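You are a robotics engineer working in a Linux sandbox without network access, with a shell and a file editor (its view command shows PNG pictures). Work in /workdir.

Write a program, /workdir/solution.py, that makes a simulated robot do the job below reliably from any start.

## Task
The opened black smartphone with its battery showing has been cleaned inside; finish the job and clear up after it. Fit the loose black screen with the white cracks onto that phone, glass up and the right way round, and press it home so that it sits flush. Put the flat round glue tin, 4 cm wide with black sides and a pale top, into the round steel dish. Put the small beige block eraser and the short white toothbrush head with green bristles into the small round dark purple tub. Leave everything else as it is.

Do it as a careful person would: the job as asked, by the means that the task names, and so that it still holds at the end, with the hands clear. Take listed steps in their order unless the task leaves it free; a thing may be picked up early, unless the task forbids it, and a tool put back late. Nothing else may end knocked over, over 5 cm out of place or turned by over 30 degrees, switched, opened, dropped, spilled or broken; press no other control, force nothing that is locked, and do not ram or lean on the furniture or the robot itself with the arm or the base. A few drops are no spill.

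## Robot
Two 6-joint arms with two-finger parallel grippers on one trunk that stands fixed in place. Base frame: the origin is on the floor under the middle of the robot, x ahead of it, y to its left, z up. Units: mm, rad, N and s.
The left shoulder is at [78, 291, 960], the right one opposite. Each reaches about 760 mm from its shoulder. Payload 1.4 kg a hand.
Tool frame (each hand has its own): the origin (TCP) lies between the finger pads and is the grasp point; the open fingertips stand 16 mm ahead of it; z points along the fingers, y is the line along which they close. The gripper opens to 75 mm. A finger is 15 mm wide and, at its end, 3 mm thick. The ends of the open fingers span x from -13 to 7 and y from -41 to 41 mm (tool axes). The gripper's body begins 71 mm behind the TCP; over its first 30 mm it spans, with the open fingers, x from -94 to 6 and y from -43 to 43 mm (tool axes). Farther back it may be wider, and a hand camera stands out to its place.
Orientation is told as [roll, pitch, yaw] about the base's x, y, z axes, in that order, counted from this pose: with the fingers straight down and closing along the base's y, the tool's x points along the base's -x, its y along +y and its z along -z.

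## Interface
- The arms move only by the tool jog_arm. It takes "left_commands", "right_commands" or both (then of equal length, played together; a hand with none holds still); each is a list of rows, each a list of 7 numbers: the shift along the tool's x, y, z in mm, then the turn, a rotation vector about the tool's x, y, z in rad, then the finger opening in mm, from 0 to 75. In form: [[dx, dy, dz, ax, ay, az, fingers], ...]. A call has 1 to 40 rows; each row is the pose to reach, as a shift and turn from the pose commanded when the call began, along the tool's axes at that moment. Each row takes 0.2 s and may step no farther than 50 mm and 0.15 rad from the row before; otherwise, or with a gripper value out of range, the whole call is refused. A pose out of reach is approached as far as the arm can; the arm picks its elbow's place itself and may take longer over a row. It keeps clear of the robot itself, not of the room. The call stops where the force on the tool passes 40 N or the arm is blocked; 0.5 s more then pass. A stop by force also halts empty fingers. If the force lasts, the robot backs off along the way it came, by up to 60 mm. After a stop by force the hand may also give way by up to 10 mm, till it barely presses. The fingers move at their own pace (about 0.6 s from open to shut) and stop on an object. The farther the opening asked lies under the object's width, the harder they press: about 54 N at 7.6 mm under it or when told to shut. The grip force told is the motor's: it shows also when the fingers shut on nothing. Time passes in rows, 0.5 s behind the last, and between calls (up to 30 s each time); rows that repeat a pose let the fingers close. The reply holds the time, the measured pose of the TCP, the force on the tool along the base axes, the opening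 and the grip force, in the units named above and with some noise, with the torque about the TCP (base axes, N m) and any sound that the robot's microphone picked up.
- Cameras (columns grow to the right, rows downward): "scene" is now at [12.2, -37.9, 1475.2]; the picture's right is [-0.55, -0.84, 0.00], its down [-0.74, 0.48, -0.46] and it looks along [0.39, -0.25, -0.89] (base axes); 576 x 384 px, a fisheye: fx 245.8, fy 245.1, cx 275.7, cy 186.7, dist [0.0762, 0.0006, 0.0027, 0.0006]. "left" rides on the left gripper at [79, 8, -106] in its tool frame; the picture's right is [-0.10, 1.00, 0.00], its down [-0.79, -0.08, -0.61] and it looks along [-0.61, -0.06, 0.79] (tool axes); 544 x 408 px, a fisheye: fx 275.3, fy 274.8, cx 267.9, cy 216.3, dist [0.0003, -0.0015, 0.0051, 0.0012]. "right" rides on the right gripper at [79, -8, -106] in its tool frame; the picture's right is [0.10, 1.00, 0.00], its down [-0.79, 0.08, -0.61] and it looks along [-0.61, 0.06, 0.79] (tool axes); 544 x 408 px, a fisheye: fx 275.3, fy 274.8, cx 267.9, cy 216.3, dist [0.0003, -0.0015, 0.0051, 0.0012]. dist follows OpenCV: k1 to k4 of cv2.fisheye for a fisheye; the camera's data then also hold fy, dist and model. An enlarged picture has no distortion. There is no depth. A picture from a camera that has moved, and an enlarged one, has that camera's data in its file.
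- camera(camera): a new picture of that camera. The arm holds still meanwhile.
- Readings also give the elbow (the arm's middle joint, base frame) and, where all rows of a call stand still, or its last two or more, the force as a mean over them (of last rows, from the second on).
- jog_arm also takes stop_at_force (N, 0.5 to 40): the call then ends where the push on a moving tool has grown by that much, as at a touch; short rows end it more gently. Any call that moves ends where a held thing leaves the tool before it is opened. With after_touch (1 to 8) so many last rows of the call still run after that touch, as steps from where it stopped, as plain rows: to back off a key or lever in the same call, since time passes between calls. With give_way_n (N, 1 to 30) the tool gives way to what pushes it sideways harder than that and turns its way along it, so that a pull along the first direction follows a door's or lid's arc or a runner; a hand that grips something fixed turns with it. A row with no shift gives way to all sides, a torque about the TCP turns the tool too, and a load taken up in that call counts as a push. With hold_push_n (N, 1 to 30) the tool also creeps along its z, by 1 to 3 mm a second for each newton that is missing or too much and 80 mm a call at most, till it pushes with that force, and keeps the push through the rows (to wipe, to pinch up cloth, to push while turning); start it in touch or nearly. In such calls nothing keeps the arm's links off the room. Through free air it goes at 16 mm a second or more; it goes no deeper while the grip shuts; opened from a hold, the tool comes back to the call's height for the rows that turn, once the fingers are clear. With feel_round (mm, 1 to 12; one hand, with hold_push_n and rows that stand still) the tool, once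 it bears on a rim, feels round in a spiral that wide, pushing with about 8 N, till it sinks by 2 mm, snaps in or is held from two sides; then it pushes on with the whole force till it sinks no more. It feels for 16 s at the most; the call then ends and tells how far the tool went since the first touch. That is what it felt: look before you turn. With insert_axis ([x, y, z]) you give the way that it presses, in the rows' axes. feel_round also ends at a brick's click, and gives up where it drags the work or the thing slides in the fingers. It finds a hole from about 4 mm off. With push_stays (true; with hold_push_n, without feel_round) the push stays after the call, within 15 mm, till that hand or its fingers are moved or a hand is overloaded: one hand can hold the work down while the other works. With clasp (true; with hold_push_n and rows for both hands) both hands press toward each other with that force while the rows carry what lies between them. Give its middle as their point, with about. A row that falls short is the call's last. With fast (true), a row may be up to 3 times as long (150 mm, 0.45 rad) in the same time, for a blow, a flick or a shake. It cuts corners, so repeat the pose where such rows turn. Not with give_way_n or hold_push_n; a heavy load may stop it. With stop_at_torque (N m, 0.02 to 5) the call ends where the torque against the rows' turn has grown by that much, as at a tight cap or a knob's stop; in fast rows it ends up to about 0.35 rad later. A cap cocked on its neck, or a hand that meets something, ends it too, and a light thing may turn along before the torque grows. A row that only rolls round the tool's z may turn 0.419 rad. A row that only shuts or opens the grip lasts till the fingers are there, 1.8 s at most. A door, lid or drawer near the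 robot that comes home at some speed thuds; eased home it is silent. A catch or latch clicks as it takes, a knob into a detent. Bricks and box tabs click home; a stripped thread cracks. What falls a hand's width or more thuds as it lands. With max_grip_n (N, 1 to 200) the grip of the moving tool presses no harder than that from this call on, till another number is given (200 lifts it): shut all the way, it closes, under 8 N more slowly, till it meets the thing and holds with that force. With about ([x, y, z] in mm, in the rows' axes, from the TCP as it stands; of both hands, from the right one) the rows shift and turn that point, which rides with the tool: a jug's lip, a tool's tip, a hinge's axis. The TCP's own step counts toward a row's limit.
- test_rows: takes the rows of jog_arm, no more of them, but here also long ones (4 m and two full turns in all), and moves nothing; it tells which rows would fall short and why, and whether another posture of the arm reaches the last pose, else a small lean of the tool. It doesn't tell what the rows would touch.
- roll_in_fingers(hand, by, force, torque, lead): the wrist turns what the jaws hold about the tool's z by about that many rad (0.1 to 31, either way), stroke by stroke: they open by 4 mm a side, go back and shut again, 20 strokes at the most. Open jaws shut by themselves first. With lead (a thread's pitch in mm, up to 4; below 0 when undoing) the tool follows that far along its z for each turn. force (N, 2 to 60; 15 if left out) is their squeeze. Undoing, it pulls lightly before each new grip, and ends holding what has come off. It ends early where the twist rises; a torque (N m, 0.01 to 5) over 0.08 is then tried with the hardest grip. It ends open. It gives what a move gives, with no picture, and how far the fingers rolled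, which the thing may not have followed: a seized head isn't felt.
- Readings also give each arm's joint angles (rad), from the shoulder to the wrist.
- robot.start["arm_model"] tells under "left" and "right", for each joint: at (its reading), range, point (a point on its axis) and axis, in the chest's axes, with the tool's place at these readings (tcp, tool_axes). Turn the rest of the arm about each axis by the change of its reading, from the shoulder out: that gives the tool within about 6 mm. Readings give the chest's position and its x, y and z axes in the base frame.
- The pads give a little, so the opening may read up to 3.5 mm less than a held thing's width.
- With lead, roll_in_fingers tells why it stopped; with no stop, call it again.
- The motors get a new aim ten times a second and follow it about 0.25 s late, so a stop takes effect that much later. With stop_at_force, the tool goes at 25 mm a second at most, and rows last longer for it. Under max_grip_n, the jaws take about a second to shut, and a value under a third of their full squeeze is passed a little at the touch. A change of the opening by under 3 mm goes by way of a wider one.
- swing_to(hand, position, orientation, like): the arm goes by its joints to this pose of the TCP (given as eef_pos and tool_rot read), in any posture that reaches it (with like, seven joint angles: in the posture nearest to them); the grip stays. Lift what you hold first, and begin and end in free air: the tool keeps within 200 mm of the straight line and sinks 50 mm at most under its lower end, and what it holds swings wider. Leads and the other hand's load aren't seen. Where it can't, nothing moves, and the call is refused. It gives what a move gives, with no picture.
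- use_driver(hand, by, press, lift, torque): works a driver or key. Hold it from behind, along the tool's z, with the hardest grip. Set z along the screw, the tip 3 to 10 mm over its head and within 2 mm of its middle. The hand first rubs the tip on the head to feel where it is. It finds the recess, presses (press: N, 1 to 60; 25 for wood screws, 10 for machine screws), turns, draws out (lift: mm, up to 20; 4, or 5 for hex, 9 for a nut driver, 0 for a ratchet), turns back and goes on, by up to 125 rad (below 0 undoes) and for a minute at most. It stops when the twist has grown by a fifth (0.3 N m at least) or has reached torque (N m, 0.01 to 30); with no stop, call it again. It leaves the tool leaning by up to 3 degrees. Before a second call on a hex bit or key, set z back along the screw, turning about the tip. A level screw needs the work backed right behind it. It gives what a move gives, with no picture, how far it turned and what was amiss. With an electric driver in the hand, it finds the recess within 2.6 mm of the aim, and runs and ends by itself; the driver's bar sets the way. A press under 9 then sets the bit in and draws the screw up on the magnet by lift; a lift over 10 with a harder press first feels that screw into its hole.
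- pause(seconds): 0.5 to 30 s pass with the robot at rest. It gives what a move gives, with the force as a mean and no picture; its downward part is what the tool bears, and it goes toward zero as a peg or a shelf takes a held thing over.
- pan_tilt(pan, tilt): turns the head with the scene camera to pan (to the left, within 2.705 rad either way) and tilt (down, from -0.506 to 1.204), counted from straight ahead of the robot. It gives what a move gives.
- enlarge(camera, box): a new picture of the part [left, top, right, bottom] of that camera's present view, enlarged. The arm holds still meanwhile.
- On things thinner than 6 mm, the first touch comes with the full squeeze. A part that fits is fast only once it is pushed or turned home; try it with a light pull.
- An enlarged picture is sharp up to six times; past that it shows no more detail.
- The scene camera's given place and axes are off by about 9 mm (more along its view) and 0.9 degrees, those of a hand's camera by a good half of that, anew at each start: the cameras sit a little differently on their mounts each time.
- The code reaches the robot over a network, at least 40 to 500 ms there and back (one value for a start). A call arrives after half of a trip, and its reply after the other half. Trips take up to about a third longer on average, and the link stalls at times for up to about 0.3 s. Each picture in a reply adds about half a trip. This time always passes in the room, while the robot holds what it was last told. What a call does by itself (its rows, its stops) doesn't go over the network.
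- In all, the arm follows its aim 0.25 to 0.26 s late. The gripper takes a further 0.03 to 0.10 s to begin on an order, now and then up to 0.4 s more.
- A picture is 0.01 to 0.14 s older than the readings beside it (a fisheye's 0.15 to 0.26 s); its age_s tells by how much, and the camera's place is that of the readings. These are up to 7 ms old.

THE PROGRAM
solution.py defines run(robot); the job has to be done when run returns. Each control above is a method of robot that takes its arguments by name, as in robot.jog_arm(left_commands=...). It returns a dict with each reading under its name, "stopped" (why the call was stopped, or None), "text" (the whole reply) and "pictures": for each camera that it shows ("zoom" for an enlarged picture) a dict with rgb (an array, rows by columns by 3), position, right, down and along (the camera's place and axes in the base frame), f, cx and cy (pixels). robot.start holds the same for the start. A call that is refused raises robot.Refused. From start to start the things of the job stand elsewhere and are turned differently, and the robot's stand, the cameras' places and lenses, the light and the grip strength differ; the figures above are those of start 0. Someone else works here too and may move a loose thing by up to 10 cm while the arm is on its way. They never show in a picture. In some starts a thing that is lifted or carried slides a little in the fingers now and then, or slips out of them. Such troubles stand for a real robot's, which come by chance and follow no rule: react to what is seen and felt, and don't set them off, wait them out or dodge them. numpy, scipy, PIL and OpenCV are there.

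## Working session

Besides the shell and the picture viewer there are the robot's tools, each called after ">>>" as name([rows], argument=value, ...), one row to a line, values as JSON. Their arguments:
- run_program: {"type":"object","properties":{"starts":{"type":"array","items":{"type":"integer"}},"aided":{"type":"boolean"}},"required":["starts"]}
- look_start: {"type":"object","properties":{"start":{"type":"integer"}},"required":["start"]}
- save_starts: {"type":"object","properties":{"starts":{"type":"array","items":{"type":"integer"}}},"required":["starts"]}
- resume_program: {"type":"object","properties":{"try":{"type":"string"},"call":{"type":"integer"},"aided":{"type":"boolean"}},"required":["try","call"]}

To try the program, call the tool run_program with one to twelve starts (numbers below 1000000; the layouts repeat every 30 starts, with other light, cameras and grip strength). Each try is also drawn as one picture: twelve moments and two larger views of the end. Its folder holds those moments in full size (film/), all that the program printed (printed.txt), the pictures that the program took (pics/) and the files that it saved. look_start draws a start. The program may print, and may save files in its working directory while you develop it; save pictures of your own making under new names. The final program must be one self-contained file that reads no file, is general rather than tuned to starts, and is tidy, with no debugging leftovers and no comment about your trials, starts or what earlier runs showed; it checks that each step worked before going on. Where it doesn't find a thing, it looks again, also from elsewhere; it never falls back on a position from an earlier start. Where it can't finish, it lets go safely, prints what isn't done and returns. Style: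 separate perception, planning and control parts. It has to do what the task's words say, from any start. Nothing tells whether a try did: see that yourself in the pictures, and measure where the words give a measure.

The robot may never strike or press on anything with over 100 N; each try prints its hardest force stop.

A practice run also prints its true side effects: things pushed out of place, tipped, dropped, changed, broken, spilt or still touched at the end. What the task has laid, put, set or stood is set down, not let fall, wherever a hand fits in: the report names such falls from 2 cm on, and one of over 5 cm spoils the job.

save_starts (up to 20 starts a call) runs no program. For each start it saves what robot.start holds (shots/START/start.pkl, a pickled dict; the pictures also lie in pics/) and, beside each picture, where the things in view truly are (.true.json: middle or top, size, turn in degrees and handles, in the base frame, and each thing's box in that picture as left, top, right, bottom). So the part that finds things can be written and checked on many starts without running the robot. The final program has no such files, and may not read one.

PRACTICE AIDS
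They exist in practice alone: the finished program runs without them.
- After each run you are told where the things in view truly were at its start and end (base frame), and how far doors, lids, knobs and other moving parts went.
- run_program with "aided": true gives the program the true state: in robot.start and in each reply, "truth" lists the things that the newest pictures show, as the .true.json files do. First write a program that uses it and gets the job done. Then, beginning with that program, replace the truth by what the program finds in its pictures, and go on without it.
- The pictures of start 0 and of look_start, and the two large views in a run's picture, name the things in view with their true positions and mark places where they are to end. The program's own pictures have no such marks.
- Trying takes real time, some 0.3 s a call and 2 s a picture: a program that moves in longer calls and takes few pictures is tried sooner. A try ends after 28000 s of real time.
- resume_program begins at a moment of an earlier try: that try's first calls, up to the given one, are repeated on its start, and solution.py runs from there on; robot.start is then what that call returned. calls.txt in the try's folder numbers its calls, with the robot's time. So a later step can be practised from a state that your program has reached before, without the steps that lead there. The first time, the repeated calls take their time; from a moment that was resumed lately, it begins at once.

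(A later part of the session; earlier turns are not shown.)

```bash
cd /workdir && ls && wc -l parts/* && cat mk.sh mkfinal.sh && cat runs/050_start10/say.txt | tail -60
```

```text
__pycache__
a.py
b.py
brief.sh
dev.py
e.py
ed.py
endcheck.py
mk.sh
mkfinal.sh
mont.py
parts
pics
runs
shots
solution.py
start0
t1.py
t10.py
t11.py
t12.py
t13.py
t14.py
t15.py
t16.py
t17.py
t18.py
t19.py
t2.py
t20.py
t21.py
t22.py
t23.py
t24.py
t25.py
t26.py
t27.py
t28.py
t3.py
t4.py
t5.py
t6.py
t7.py
t8.py
t9.py
tab.py
tplan.py
v
x_drop.py
x_drop2.py
x_look.py
x_rim.py
   101 parts/base0.py
    21 parts/e1.py
    32 parts/e2.py
    27 parts/e3.py
    36 parts/e4.py
    72 parts/e5.py
    88 parts/e6.py
    34 parts/e7.py
    20 parts/e8.py
    27 parts/e9.py
    94 parts/p0_geom.py
   102 parts/p1_view.py
   120 parts/p2_outline.py
   140 parts/p3_locate.py
   472 parts/p4_find.py
   102 parts/p5_arm.py
   269 parts/p6_plan.py
   277 parts/p7_hand.py
   425 parts/p8_job.py
    44 parts/x_debug.py
  2503 total
#!/bin/bash
cd /workdir; cat parts/p[0-9]*.py parts/x_debug.py "$@" > solution.py; python3 -m py_compile solution.py
#!/bin/bash
cd /workdir; cat parts/p[0-9]*.py | grep -v '#dbg *$' > solution.py; python3 -m py_compile solution.py && cp solution.py v/final_latest.py; wc -l solution.py
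SURVEY phone [439 -90 770  87] screen [363 -87 766  89] tin [638 -19 774   0] eraser [364  47 772   0] brush [477  54 766 166] tub [360  47 797   0] dish [635 -11 812   0]
  scores brush 0.09 fallen_brush 0.04 slab phone 0.84/1.00 slab screen 0.79/0.98 tin 0.92 eraser 0.50 brush 0.23 fallen_brush 0.98 tub 0.63 dish 0.47 tin 0.83 in_eraser 1.41 in_brush 0.00 back 0.11
PLAN brush ('left', 3.14, 0.5, 2)
locate 115 [-0.3  0.7 -0.1  0.1  0.1  0.3]
  cal left [-0.5  0.6  0.1  3.3 -0.6 -0.9] [-6.   4.1 -0.5] left [ 0.  -0.1  0.3]
HALTED the brush is not where it was
changed 0.84
SURVEY phone [439 -90 770  87] screen [363 -87 766  89] tin [638 -19 774   0] eraser [364  47 772   0] brush [477  54 766 166] tub [360  47 797   0] dish [635 -11 812   0]
  scores brush 0.00 fallen_brush 0.03 slab phone 0.84/1.00 slab screen 0.79/0.99 tin 0.92 eraser 0.50 brush 0.22 fallen_brush 0.98 tub 0.63 dish 0.47 tin 0.83 in_eraser 1.41 in_brush 0.00 back 0.11
PLAN brush ('right', 3.14, 0.6, 2)
locate 137 [-0.3 -2.3  0.8 -0.5 -0.3 -0.4]
  cal right [ 0.8  0.6  0.1  0.5  0.7 -1.5] [-13.4   1.2   4.8] left [ 0.1 -0.7 -0.7]
HALTED the brush is not where it was
changed 0.84
SURVEY phone [439 -90 770  87] screen [363 -87 766  89] tin [638 -19 774   0] eraser [364  47 772   0] brush [477  54 766 166] tub [360  47 797   0] dish [635 -11 812   0]
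  scores brush 0.00 fallen_brush 0.06 slab phone 0.84/1.00 slab screen 0.79/0.98 tin 0.92 eraser 0.50 brush 0.22 fallen_brush 0.98 tub 0.63 dish 0.47 tin 0.83 in_eraser 1.41 in_brush 0.00 back 0.11
PLAN brush None
PLAN brush ('left', 3.14, 0.5, 0)
locate 138 [ 0.6  0.1  0.2  0.1 -0.1  0. ]
  cal left [-0.5  0.6  0.1  3.3 -0.7 -0.9] [-5.9  4.1 -0.5] left [ 0.2  0.3 -0.1]
HALTED the brush is not where it was
changed 0.84
SURVEY phone [439 -90 770  87] screen [363 -87 766  89] tin [638 -19 774   0] eraser [364  47 772   0] brush [477  54 766 166] tub [360  47 797   0] dish [635 -11 812   0]
  scores brush 0.00 fallen_brush 0.04 slab phone 0.84/1.00 slab screen 0.79/0.98 tin 0.92 eraser 0.50 brush 0.22 fallen_brush 0.98 tub 0.63 dish 0.47 tin 0.83 in_eraser 1.41 in_brush 0.00 back 0.12
PLAN brush ('left', 3.14, 0.35, 1)
locate 139 [ 0.5 -0.3  0.   0.1 -0.   0. ]
  cal left [-0.5  0.7  0.1  3.2 -0.7 -0.9] [-6.2  4.2 -0.4] left [-0.1  0.4 -0.3]
HALTED the brush is not where it was
changed 0.84
SURVEY phone [439 -90 770  87] screen [363 -87 766  89] tin [638 -19 774   0] eraser [364  47 772   0] brush [477  54 766 166] tub [360  47 797   0] dish [635 -11 812   0]
  scores brush 0.02 fallen_brush 0.30 slab phone 0.84/1.00 slab screen 0.79/0.99 tin 0.92 eraser 0.50 brush 0.22 fallen_brush 0.98 tub 0.63 dish 0.47 tin 0.83 in_eraser 1.41 in_brush 0.00 back 0.11
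PLAN brush ('left', 3.14, 0.6, 2)
locate 122 [ 0.6  0.4 -0.1  0.  -0.2  0. ]
  cal left [-0.5  0.7  0.1  3.2 -0.7 -0.9] [-6.3  4.5 -0.2] left [0.  0.1 0.3]
HALTED the brush is not where it was
changed 0.84
SURVEY phone [439 -90 770  87] screen [363 -87 766  89] tin [638 -19 774   0] eraser [364  47 772   0] brush [477  54 766 166] tub [360  47 797   0] dish [635 -11 812   0]
  scores brush 0.09 fallen_brush 0.04 slab phone 0.84/1.00 slab screen 0.79/0.98 tin 0.92 eraser 0.50 brush 0.23 fallen_brush 0.98 tub 0.63 dish 0.47 tin 0.83 in_eraser 1.41 in_brush 0.00 back 0.12
PLAN brush ('left', 3.14, 0.5, 2)
locate 129 [ 0.3 -0.1  0.  -0.   0.   0.1]
  cal left [-0.5  0.7  0.1  3.2 -0.7 -0.9] [-6.2  4.5 -0.2] left [ 0.1  0.4 -0.1]
HALTED the brush is not where it was
changed 0.84
SURVEY phone [439 -90 770  87] screen [363 -87 766  89] tin [638 -19 774   0] eraser [364  47 772   0] brush [477  54 766 166] tub [360  47 797   0] dish [635 -11 812   0]
  scores brush 0.00 fallen_brush 0.05 slab phone 0.84/1.00 slab screen 0.79/0.98 tin 0.92 eraser 0.50 brush 0.22 fallen_brush 0.98 tub 0.63 dish 0.47 tin 0.83 in_eraser 1.41 in_brush 0.00 back 0.11
PLAN brush ('right', 3.14, 0.6, 2)
locate 138 [-0.2 -1.3  0.7 -0.4 -0.3 -0.3]
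  cal right [ 0.7  0.8  0.1  0.5  0.7 -1.5] [-12.6   1.4   6.3] left [ 0.2 -0.8 -0.4]
HALTED the brush is not where it was
changed 0.84
SURVEY phone [439 -90 770  87] screen [363 -87 766  89] tin [638 -19 774   0] eraser [364  47 772   0] brush [477  54 766 166] tub [360  47 797   0] dish [635 -11 812   0]
  scores brush 0.00 fallen_brush 0.07 slab phone 0.84/1.00 slab screen 0.79/0.99 tin 0.92 eraser 0.50 brush 0.22 fallen_brush 0.98 tub 0.63 dish 0.47 tin 0.83 in_eraser 1.41 in_brush 0.00 back 0.11
PLAN brush ('left', 3.14, 0.35, 2)
locate 148 [ 0.6 -0.  -0.5  0.1  0.  -0.1]
  cal left [-0.5  0.7  0.1  3.2 -0.7 -0.9] [-6.2  4.5 -0.2] left [-0.3  0.7  0.1]
HALTED the brush is not where it was
changed 0.84
SURVEY phone [439 -90 770  87] screen [363 -87 766  89] tin [638 -19 774   0] eraser [364  47 772   0] brush [477  54 766 166] tub [360  47 797   0] dish [635 -11 812   0]
  scores brush 0.02 fallen_brush 0.29 slab phone 0.84/1.00 slab screen 0.79/0.98 tin 0.91 eraser 0.50 brush 0.22 fallen_brush 0.98 tub 0.63 dish 0.47 tin 0.83 in_eraser 1.41 in_brush 0.00 back 0.11
PLAN brush None
```

```bash
cd /workdir && cat parts/p0_geom.py parts/p1_view.py parts/p2_outline.py parts/p3_locate.py
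```

```text
"""Fits a cracked screen onto an opened phone, then puts a glue tin, an eraser and a brush head away.

Perception maps the bench with the head's camera, and places the hands' cameras on that map.
Planning chooses an arm, a grip and a clear way for each thing.
Control moves the soft arms by sight, checks every step, and starts a step over where it went wrong.
Lengths are in mm, angles in rad, and poses are 4 x 4 matrices.
"""

import copy
import itertools
from dataclasses import dataclass

import cv2
import numpy as np
from scipy.ndimage import gaussian_filter1d, map_coordinates
from scipy.optimize import least_squares, linprog
from scipy.spatial.transform import Rotation


# ======================================================================
# Geometry
# ======================================================================

DOWN = np.diag([-1.0, 1.0, -1.0])


def pose(rotation=None, position=(0, 0, 0)):
    result = np.eye(4)
    if rotation is not None:
        result[:3, :3] = rotation
    result[:3, 3] = position
    return result


def inverse(frame):
    return pose(frame[:3, :3].T, -frame[:3, :3].T @ frame[:3, 3])


def turn(vector):
    return cv2.Rodrigues(np.asarray(vector, float))[0]


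def turn_vector(rotation):
    return Rotation.from_matrix(rotation).as_rotvec()


def step(six):
    """The pose made of a shift (first three numbers) and a rotation vector."""
    return pose(turn(six[3:]), six[:3])


def apply(frame, points):
    return np.asarray(points, float) @ frame[:3, :3].T + frame[:3, 3]


def level(x, y, z, yaw=0.0):
    return pose(turn([0, 0, yaw]), (x, y, z))


def raised(frame, height):
    return pose(frame[:3, :3], frame[:3, 3] + [0, 0, height])


def slid(frame, eye, z):
    """A pose moved along the line of sight from an eye to the height z."""
    return pose(frame[:3, :3], eye + (frame[:3, 3] - eye) * (z - eye[2]) / (frame[2, 3] - eye[2]))


def apart(a, b):
    """How far apart two poses are in the plan."""
    return float(np.linalg.norm(a[:2, 3] - b[:2, 3]))


def distance(a, b):
    """How far apart two poses are, in mm; a turn counts as the sweep of a long lever."""
    return max(np.linalg.norm(b[:3, 3] - a[:3, 3]), 250 * np.linalg.norm(turn_vector(b[:3, :3] @ a[:3, :3].T)))


def between(a, b, part):
    spin = turn_vector(b[:3, :3] @ a[:3, :3].T)
    return pose(turn(spin * part) @ a[:3, :3], a[:3, 3] + (b[:3, 3] - a[:3, 3]) * part)


def yaw_of(frame):
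    return float(np.arctan2(frame[1, 0], frame[0, 0]))


def wrap(angle, period=2 * np.pi):
    return (angle + period / 2) % period - period / 2


def pointing(yaw, tilt=0.0, lean=0.0):
    """Tool axes: fingers down, tilted forward about the closing line, leant sideways, then yawed."""
    return turn([0, 0, yaw]) @ turn([lean, 0, 0]) @ turn([0, -tilt, 0]) @ DOWN


# ======================================================================
# Perception: cameras
# ======================================================================

class View:
    """A picture with its lens and the camera's pose."""

    def __init__(self, picture):
        self.rgb = np.asarray(picture["rgb"], np.uint8)
        self.focal = np.array([picture["f"], picture.get("fy", picture["f"])], float)
        self.dist = picture.get("dist") if picture.get("model") == "fisheye" else None
        self.centre = np.array([picture["cx"], picture["cy"]], float) - (0 if self.dist is None else 0.5)
        axes = np.array([picture["right"], picture["down"], picture["along"]], float).T
        self.pose = pose(Rotation.from_matrix(axes).as_matrix(), picture["position"])
        self.usable = np.ones(self.rgb.shape[:2], np.uint8)

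    def counted_from(self, frame):
        """The same view, with its pose told in the axes of another pose."""
        view = copy.copy(self)
        view.pose = inverse(frame) @ self.pose
        return view

    def _bend(self, angle):
        return 1 + sum(k * angle ** (2 * i + 2) for i, k in enumerate(self.dist))

    def pixels(self, local):
        """Pixels of points given in the camera's own axes."""
        if self.dist is None:
            flat = local[..., :2] / np.maximum(local[..., 2:], 1e-3)
        else:
            radius = np.maximum(np.hypot(local[..., 0], local[..., 1]), 1e-9)
            angle = np.arctan2(radius, local[..., 2])
            flat = local[..., :2] * (angle * self._bend(angle) / radius)[..., None]
        return flat * self.focal + self.centre

    def project(self, points):
        return self.pixels(apply(inverse(self.pose), points))

    def rays(self, pixels):
        """Unit directions of pixels in the camera's own axes."""
        flat = (np.asarray(pixels, float) - self.centre) / self.focal
        radius = np.maximum(np.linalg.norm(flat, axis=-1, keepdims=True), 1e-9)
        if self.dist is None:
            angle = np.arctan(radius)
        else:
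            angle = radius
            for _ in range(12):
                angle = radius / self._bend(angle)
        return np.concatenate([flat / radius * np.sin(angle), np.cos(angle)], axis=-1)

    def on_plane(self, pixels, z):
        rays = self.rays(pixels) @ self.pose[:3, :3].T
        return self.pose[:3, 3] + rays * ((z - self.pose[2, 3]) / rays[..., 2])[..., None]

    def sees(self, pixels):
        height, width = self.usable.shape
        u, v = np.round(np.clip(pixels, -1, 1e4)).astype(int).T
        inside = (u > 0) & (u < width - 1) & (v > 0) & (v < height - 1)
        return inside & (self.usable[np.clip(v, 0, height - 1), np.clip(u, 0, width - 1)] > 0)

    def colours(self, pixels):
        where = [pixels[..., 1], pixels[..., 0]]
        return np.stack([map_coordinates(self.rgb[..., c], where, order=1, mode="nearest", output=float)
                         for c in range(3)], axis=-1)


class Plan:
    """The bench as seen from straight above: views laid out on the level plane at height z."""

    def __init__(self, views, centre, half, z, grain):
        self.z, self.grain = z, grain
        half = np.broadcast_to(half, 2)
        self.origin = np.asarray(centre[:2], float) - half
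        columns, rows = np.round(2 * half / grain).astype(int)
        self.rgb, weights = np.zeros((rows, columns, 3), np.float32), np.zeros((rows, columns), np.float32)
        strips = np.array_split(self.points, 1 + weights.size // 30000)
        for view in views:
            pixels = np.concatenate([view.project(strip).astype(np.float32) for strip in strips])
            inside = cv2.distanceTransform(np.pad(view.usable, 1), cv2.DIST_L2, 3)[1:-1, 1:-1]
            weight = cv2.remap(np.clip(inside - 2, 0, 25), pixels, None, cv2.INTER_LINEAR)
            spans = np.linalg.norm(np.diff(pixels, axis=1), axis=2)[weight[:, 1:] > 0]
            span = np.median(spans) if len(spans) else 0
            rgb = cv2.GaussianBlur(view.rgb, (0, 0), 0.4 * span) if span > 1.3 else view.rgb
            self.rgb += cv2.remap(rgb, pixels, None, cv2.INTER_LINEAR) * weight[..., None]
            weights += weight
        self.seen = weights > 0
        self.rgb /= np.maximum(weights, 1e-6)[..., None]

    @property
    def points(self):
        """The place of each cell."""
        rows, columns = np.indices(self.rgb.shape[:2], np.int16)
        return self.places(np.dstack([columns, rows]))

    def places(self, cells):
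        flat = self.origin + np.asarray(cells, float) * self.grain
        return np.concatenate([flat, np.full(flat.shape[:-1] + (1,), self.z)], axis=-1)

    def cells(self, points):
        return (np.asarray(points, float)[..., :2] - self.origin) / self.grain


# ======================================================================
# Perception: fitting known outlines to edges
# ======================================================================

class Outline:
    """Points along a thing's visible edges, with the way along and the way out at each."""

    def __init__(self, points, along, outward):
        self.points, self.along, self.outward = (np.asarray(a, float) for a in (points, along, outward))

    @classmethod
    def polyline(cls, corners, outward, spacing=1.5):
        points, along = [], []
        for a, b in zip(np.asarray(corners, float), np.asarray(corners, float)[1:]):
            count = max(1, int(np.linalg.norm(b - a) / spacing))
            points += [a + (b - a) * (i + 0.5) / count for i in range(count)]
            along += [(b - a) / np.linalg.norm(b - a)] * count
        return cls(points, along, [outward] * len(points))

    @classmethod
    def ellipse(cls, length, width, count=96):
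        angle = np.linspace(0, 2 * np.pi, count, endpoint=False)
        c, s, zero = np.cos(angle), np.sin(angle), np.zeros(count)
        return cls(np.c_[c * length / 2, s * width / 2, zero], np.c_[-s, c, zero], np.c_[c, s, zero])

    @classmethod
    def rectangle(cls, length, width, corner):
        """A rectangle with rounded corners."""
        a, b = length / 2, width / 2
        arcs = cls.ellipse(2 * corner, 2 * corner, 64)
        arcs.points += np.sign(arcs.outward + 1e-9) * [a - corner, b - corner, 0]
        parts = [arcs]
        for sign in (1, -1):
            parts.append(cls.polyline([(corner - a, sign * b, 0), (a - corner, sign * b, 0)], (0, sign, 0), 2.0))
            parts.append(cls.polyline([(sign * a, corner - b, 0), (sign * a, b - corner, 0)], (sign, 0, 0), 1.0))
        return cls.joined(parts)

    @classmethod
    def joined(cls, parts):
        return cls(*(np.vstack([getattr(p, name) for p in parts]) for name in ("points", "along", "outward")))

    def where(self, keep):
        return Outline(self.points[keep], self.along[keep], self.outward[keep])


@dataclass
class Edges:
    """What a view shows near each point of an outline."""

    pixels: np.ndarray
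    normals: np.ndarray
    scale: np.ndarray     # pixels to a mm, along the normal
    noise: np.ndarray     # in pixels
    seen: np.ndarray
    found: np.ndarray


def find_edges(view, outline, frame, reach, outside):
    """Seeks the edge within reach mm of an outline at a pose; outside rates colours higher beyond the thing."""
    spot = view.project(apply(frame, outline.points))
    along = view.project(apply(frame, outline.points + 0.2 * outline.along)) - spot
    along /= np.linalg.norm(along, axis=1, keepdims=True) + 1e-9
    normal = along[:, ::-1] * [1, -1]
    scale = 5 * np.sum(normal * (view.project(apply(frame, outline.points + 0.2 * outline.outward)) - spot), axis=1)
    normal *= np.where(scale < 0, -1, 1)[:, None]
    away = np.linalg.norm(apply(frame, outline.points) - view.pose[:3, 3], axis=1).mean()
    reach = max(2.0, reach * view.focal[0] / away)
    offsets = np.arange(-reach - 3, reach + 3.01, 0.5)
    lines = spot[:, None] + offsets[:, None] * normal[:, None]
    colours = np.mean([view.colours(lines + side * along[:, None]) for side in (-1.2, 0, 1.2)], axis=0)
    slope = gaussian_filter1d(outside(colours), 2.0, axis=1, order=1)
    nearness = np.where(np.abs(offsets) <= reach, 1 - 0.5 * (offsets / reach) ** 2, 0)
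    best = np.clip(np.argmax(slope * nearness, axis=1), 1, len(offsets) - 2)
    rows = np.arange(len(best))
    before, peak, after = slope[rows, best - 1], slope[rows, best], slope[rows, best + 1]
    shift = np.clip(0.5 * (before - after) / np.minimum(before - 2 * peak + after, -1e-6), -1, 1)
    edge = spot + (offsets[best] + 0.5 * shift)[:, None] * normal
    seen = view.sees(spot) & view.sees(edge)
    return Edges(edge, normal, np.abs(scale), np.full(len(edge), max(0.4, 0.1 * reach)), seen, seen & (peak > 1.5))


def robust_fit(misses, change, spread):
    """Refines the numbers that make misses, counted in their own errors, small; wild ones hardly count."""
    for _ in range(4):
        weight = 1 / (3 * (1 + (misses(change) / 2) ** 2))
        change = least_squares(lambda x: np.r_[misses(x) * weight, x / spread], change, x_scale=spread, max_nfev=3).x
    return change


def fit_outline(sightings, frame, spread, reaches, outside):
    """Moves a thing's pose till its outline lies on the edges in (view, outline) pairs.

    spread says how far the pose may be off, as a shift and turn in the thing's own axes;
    reaches are the search widths in mm. Returns the pose and the share of the outline found.
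    """
    change, share = np.zeros(6), 0.0
    for reach in reaches:
        edges = [find_edges(view, outline, frame @ step(change), reach, outside) for view, outline in sightings]
        noise = np.concatenate([edge.noise[edge.found] for edge in edges])
        if len(noise) < 12:
            return frame, 0.0

        def misses(six):
            spots = [view.project(apply(frame @ step(six), outline.points)) for view, outline in sightings]
            return np.concatenate([np.sum((spot - edge.pixels) * edge.normals, axis=1)[edge.found]
                                   for spot, edge in zip(spots, edges)])

        change = robust_fit(lambda six: misses(six) / noise, change, np.asarray(spread, float))
        share = float(np.sum(np.abs(misses(change)) < 1.2) / sum(edge.seen.sum() for edge in edges))
    return frame @ step(change), share


def brightness(colours):
    return colours.mean(axis=-1)


def cyanness(colours):
    return (colours[..., 1] + colours[..., 2]) / 2 - colours[..., 0]


# ======================================================================
# Perception: where a hand truly is
# ======================================================================

MAT = 763.0
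CLUTTER = MAT + 4.0

# Silhouette of a finger in the tool's axes: (x, z) along the back edge of its
# pad, and (thickness, z) along the outer edge of its front.
FINGER_BACK = [(-4.8, 16), (-12.7, 8), (-22.5, -5), (-32.0, -20), (-42.0, -35)]
FINGER_SIDE = [(2.9, 14), (7.6, -12.9), (12.5, -25), (20.8, -45)]
FINGER_FRONT, FINGER_END, FINGER_BEVEL = 7.0, 16.0, 0.45


def finger_outline(opening):
    parts = []
    for side in (1, -1):
        pad = side * (opening / 2 + FINGER_BEVEL)
        back = [(FINGER_FRONT - 2, pad, FINGER_END)] + [(x, pad, z) for x, z in FINGER_BACK]
        outer = [(FINGER_FRONT, side * (opening / 2 + y), z) for y, z in FINGER_SIDE]
        end = [(FINGER_FRONT - 1.05, side * (opening / 2 + y), FINGER_END) for y in (0.3, 2.2)]
        parts += [Outline.polyline(back, (0, -side, 0)), Outline.polyline(outer, (0, side, 0)),
                  Outline.polyline(end, (0, 0, 1), 0.3)]
    return Outline.joined(parts)


def blank(view, points, margin=4):
    """Marks the hull of points, given in the camera's axes, as not showing the bench."""
    edges = np.vstack([np.linspace(a, b, 6) for a in points for b in points])
    if view.dist is None:
        edges = edges[edges[:, 2] > 8]
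    hull = cv2.convexHull(np.clip(view.pixels(edges), -5000, 5000).astype(np.int32))
    cv2.fillConvexPoly(view.usable, hull, 0)
    cv2.polylines(view.usable, [hull], True, 0, max(1, int(margin * view.focal[0] / 140)))


def blank_gripper(view, mount, opening):
    """Blanks the fingers and the gripper's body in a hand camera's view; mount is the camera in the tool."""
    solids = [[(x, y, z) for x in (-94, 6) for y in (-75, 75) for z in (-68, -90)]]
    for side in (1, -1):
        sections = [[(x, side * (opening / 2 + y), z) for x in (FINGER_FRONT, back) for y in (0, thickness)]
                    for z, back, thickness in ((16, -13, 3), (-13, -28, 8), (-70, -84, 32))]
        solids += [low + high for low, high in zip(sections, sections[1:])]
    for solid in solids:
        blank(view, apply(inverse(mount), solid))
    if view.dist is not None:
        height, width = view.usable.shape
        u, v = np.meshgrid(np.arange(width), np.arange(height))
        view.usable[np.hypot(u - view.centre[0], v - view.centre[1]) > view.focal[0]] = 0


def flattened(plan):
    """A plan's colours with slow changes of light taken out."""
    seen = plan.seen.astype(np.float32)
    root = np.sqrt(plan.rgb + 4) * seen[..., None]
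    blur = 6 / plan.grain
    mean = cv2.GaussianBlur(root, (0, 0), blur) / (cv2.GaussianBlur(seen, (0, 0), blur) + 1e-4)[..., None]
    return cv2.GaussianBlur((root - mean) * seen[..., None], (0, 0), 0.7)


class BenchMap:
    """The head camera's plan of the bench, against which hand cameras find their true pose."""

    GRAIN = 0.7

    def __init__(self, views, centre, half):
        self.eye = views[0].pose[:3, 3]
        self.plan = Plan(views, centre, half, CLUTTER, self.GRAIN)
        self.detail = flattened(self.plan)

    def _matches(self, view, reach, patch, count):
        """Pairs of a pixel in the view and the place on the map that looks the same."""
        ahead = view.pose[:3, 3] + 0.4 * (view.pose[2, 3] - MAT) * view.pose[:3, 2]
        local = Plan([view], ahead, min(260, 130 + 0.6 * (view.pose[2, 3] - MAT)), CLUTTER, self.GRAIN)
        detail = flattened(local)
        half, reach = int(patch / self.GRAIN), int(reach / self.GRAIN) + 1
        clear = cv2.erode(local.seen.astype(np.uint8), np.ones((2 * half + 3,) * 2, np.uint8), borderValue=0)
        corners = cv2.goodFeaturesToTrack(detail.sum(axis=2), count, 0.002, 0.8 * half, mask=clear, blockSize=half)
        pixels, places = [], []
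        for u, v in np.zeros((0, 2), int) if corners is None else corners.reshape(-1, 2).astype(int):
            place = local.places((u, v))
            a, b = np.round(self.plan.cells(place)).astype(int)
            left, top = max(a - half - reach, 0), max(b - half - reach, 0)
            window = self.detail[top:max(b + half + reach + 1, 0), left:max(a + half + reach + 1, 0)]
            if min(window.shape[:2]) < 2 * half + 4:
                continue
            template = detail[v - half:v + half + 1, u - half:u + half + 1]
            score = cv2.matchTemplate(window, template, cv2.TM_CCOEFF_NORMED)
            j, i = np.unravel_index(np.argmax(score), score.shape)
            if score[j, i] < 0.55 or not (0 < i < score.shape[1] - 1 and 0 < j < score.shape[0] - 1):
                continue
            near = score[j - 1:j + 2, i - 1:i + 2]
            slope = np.array([near[1, 2] - near[1, 0], near[2, 1] - near[0, 1]]) / 2
            twist = (near[2, 2] - near[2, 0] - near[0, 2] + near[0, 0]) / 4
            bend = np.array([[near[1, 2] - 2 * near[1, 1] + near[1, 0], twist],
                             [twist, near[2, 1] - 2 * near[1, 1] + near[0, 1]]])
            if np.linalg.eigvalsh(bend)[1] > -0.004:
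                continue
            cell = np.array([left + i + half, top + j + half]) - np.clip(np.linalg.solve(bend, slope), -1, 1)
            pixels.append(view.project(place))
            places.append(self.plan.places(cell))
        return np.array(pixels).reshape(-1, 2), np.array(places).reshape(-1, 3)

    def _misses(self, camera, rays, places):
        """How far matches miss across their line of parallax, and the height that explains the rest."""
        rays = rays @ camera[:3, :3].T
        slopes = rays[:, :2] / rays[:, 2:]
        miss = camera[:2, 3] + slopes * (CLUTTER - camera[2, 3]) - places[:, :2]
        parallax = (places[:, :2] - self.eye[:2]) / (CLUTTER - self.eye[2]) - slopes
        size = np.linalg.norm(parallax, axis=1) + 1e-6
        across = (miss[:, 0] * parallax[:, 1] - miss[:, 1] * parallax[:, 0]) / size
        return across, np.sum(miss * parallax, axis=1) / size, size

    def locate(self, view, rough):
        """The true pose of a hand's view, or None where too few matches agree; rough allows for large errors."""
        view, start = copy.copy(view), view.pose
        spread = np.array([20, 20, 10, 0.06, 0.06, 0.06] if rough else [4, 4, 3, 0.015, 0.015, 0.015])
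        for reach, patch, noise in ((70 if rough else 18, 16, 2.0), (9, 10, 0.7), (6, 7, 0.3)):
            pixels, places = self._matches(view, reach, patch, 120 if reach > 10 else 300)
            if reach > 10 and len(pixels) >= 8:
                seen = view.on_plane(pixels, CLUTTER)[:, :2].copy()
                keep = cv2.estimateAffine2D(seen, places[:, :2].copy(), ransacReprojThreshold=5.0)[1].ravel() > 0
                pixels, places = pixels[keep], places[keep]
            if len(pixels) < 8:
                return None
            rays = view.rays(pixels)

            def scaled(change):
                across, along, size = self._misses(start @ step(change), rays, places)
                return np.r_[across / noise, along / np.hypot(noise, 2.5 * size), change / spread]

            guess = inverse(start) @ view.pose
            fit = least_squares(scaled, np.r_[guess[:3, 3], turn_vector(guess[:3, :3])], x_scale=spread, loss="soft_l1")
            fit = least_squares(scaled, fit.x, x_scale=spread, loss="cauchy")
            view.pose = start @ step(fit.x)
        agreeing = np.sum(np.abs(fit.fun[:-6]).reshape(2, -1).max(axis=0) < 2)
        SAY('locate', agreeing, six(inverse(start) @ view.pose))  #dbg
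        return view.pose if agreeing >= 60 else None
```

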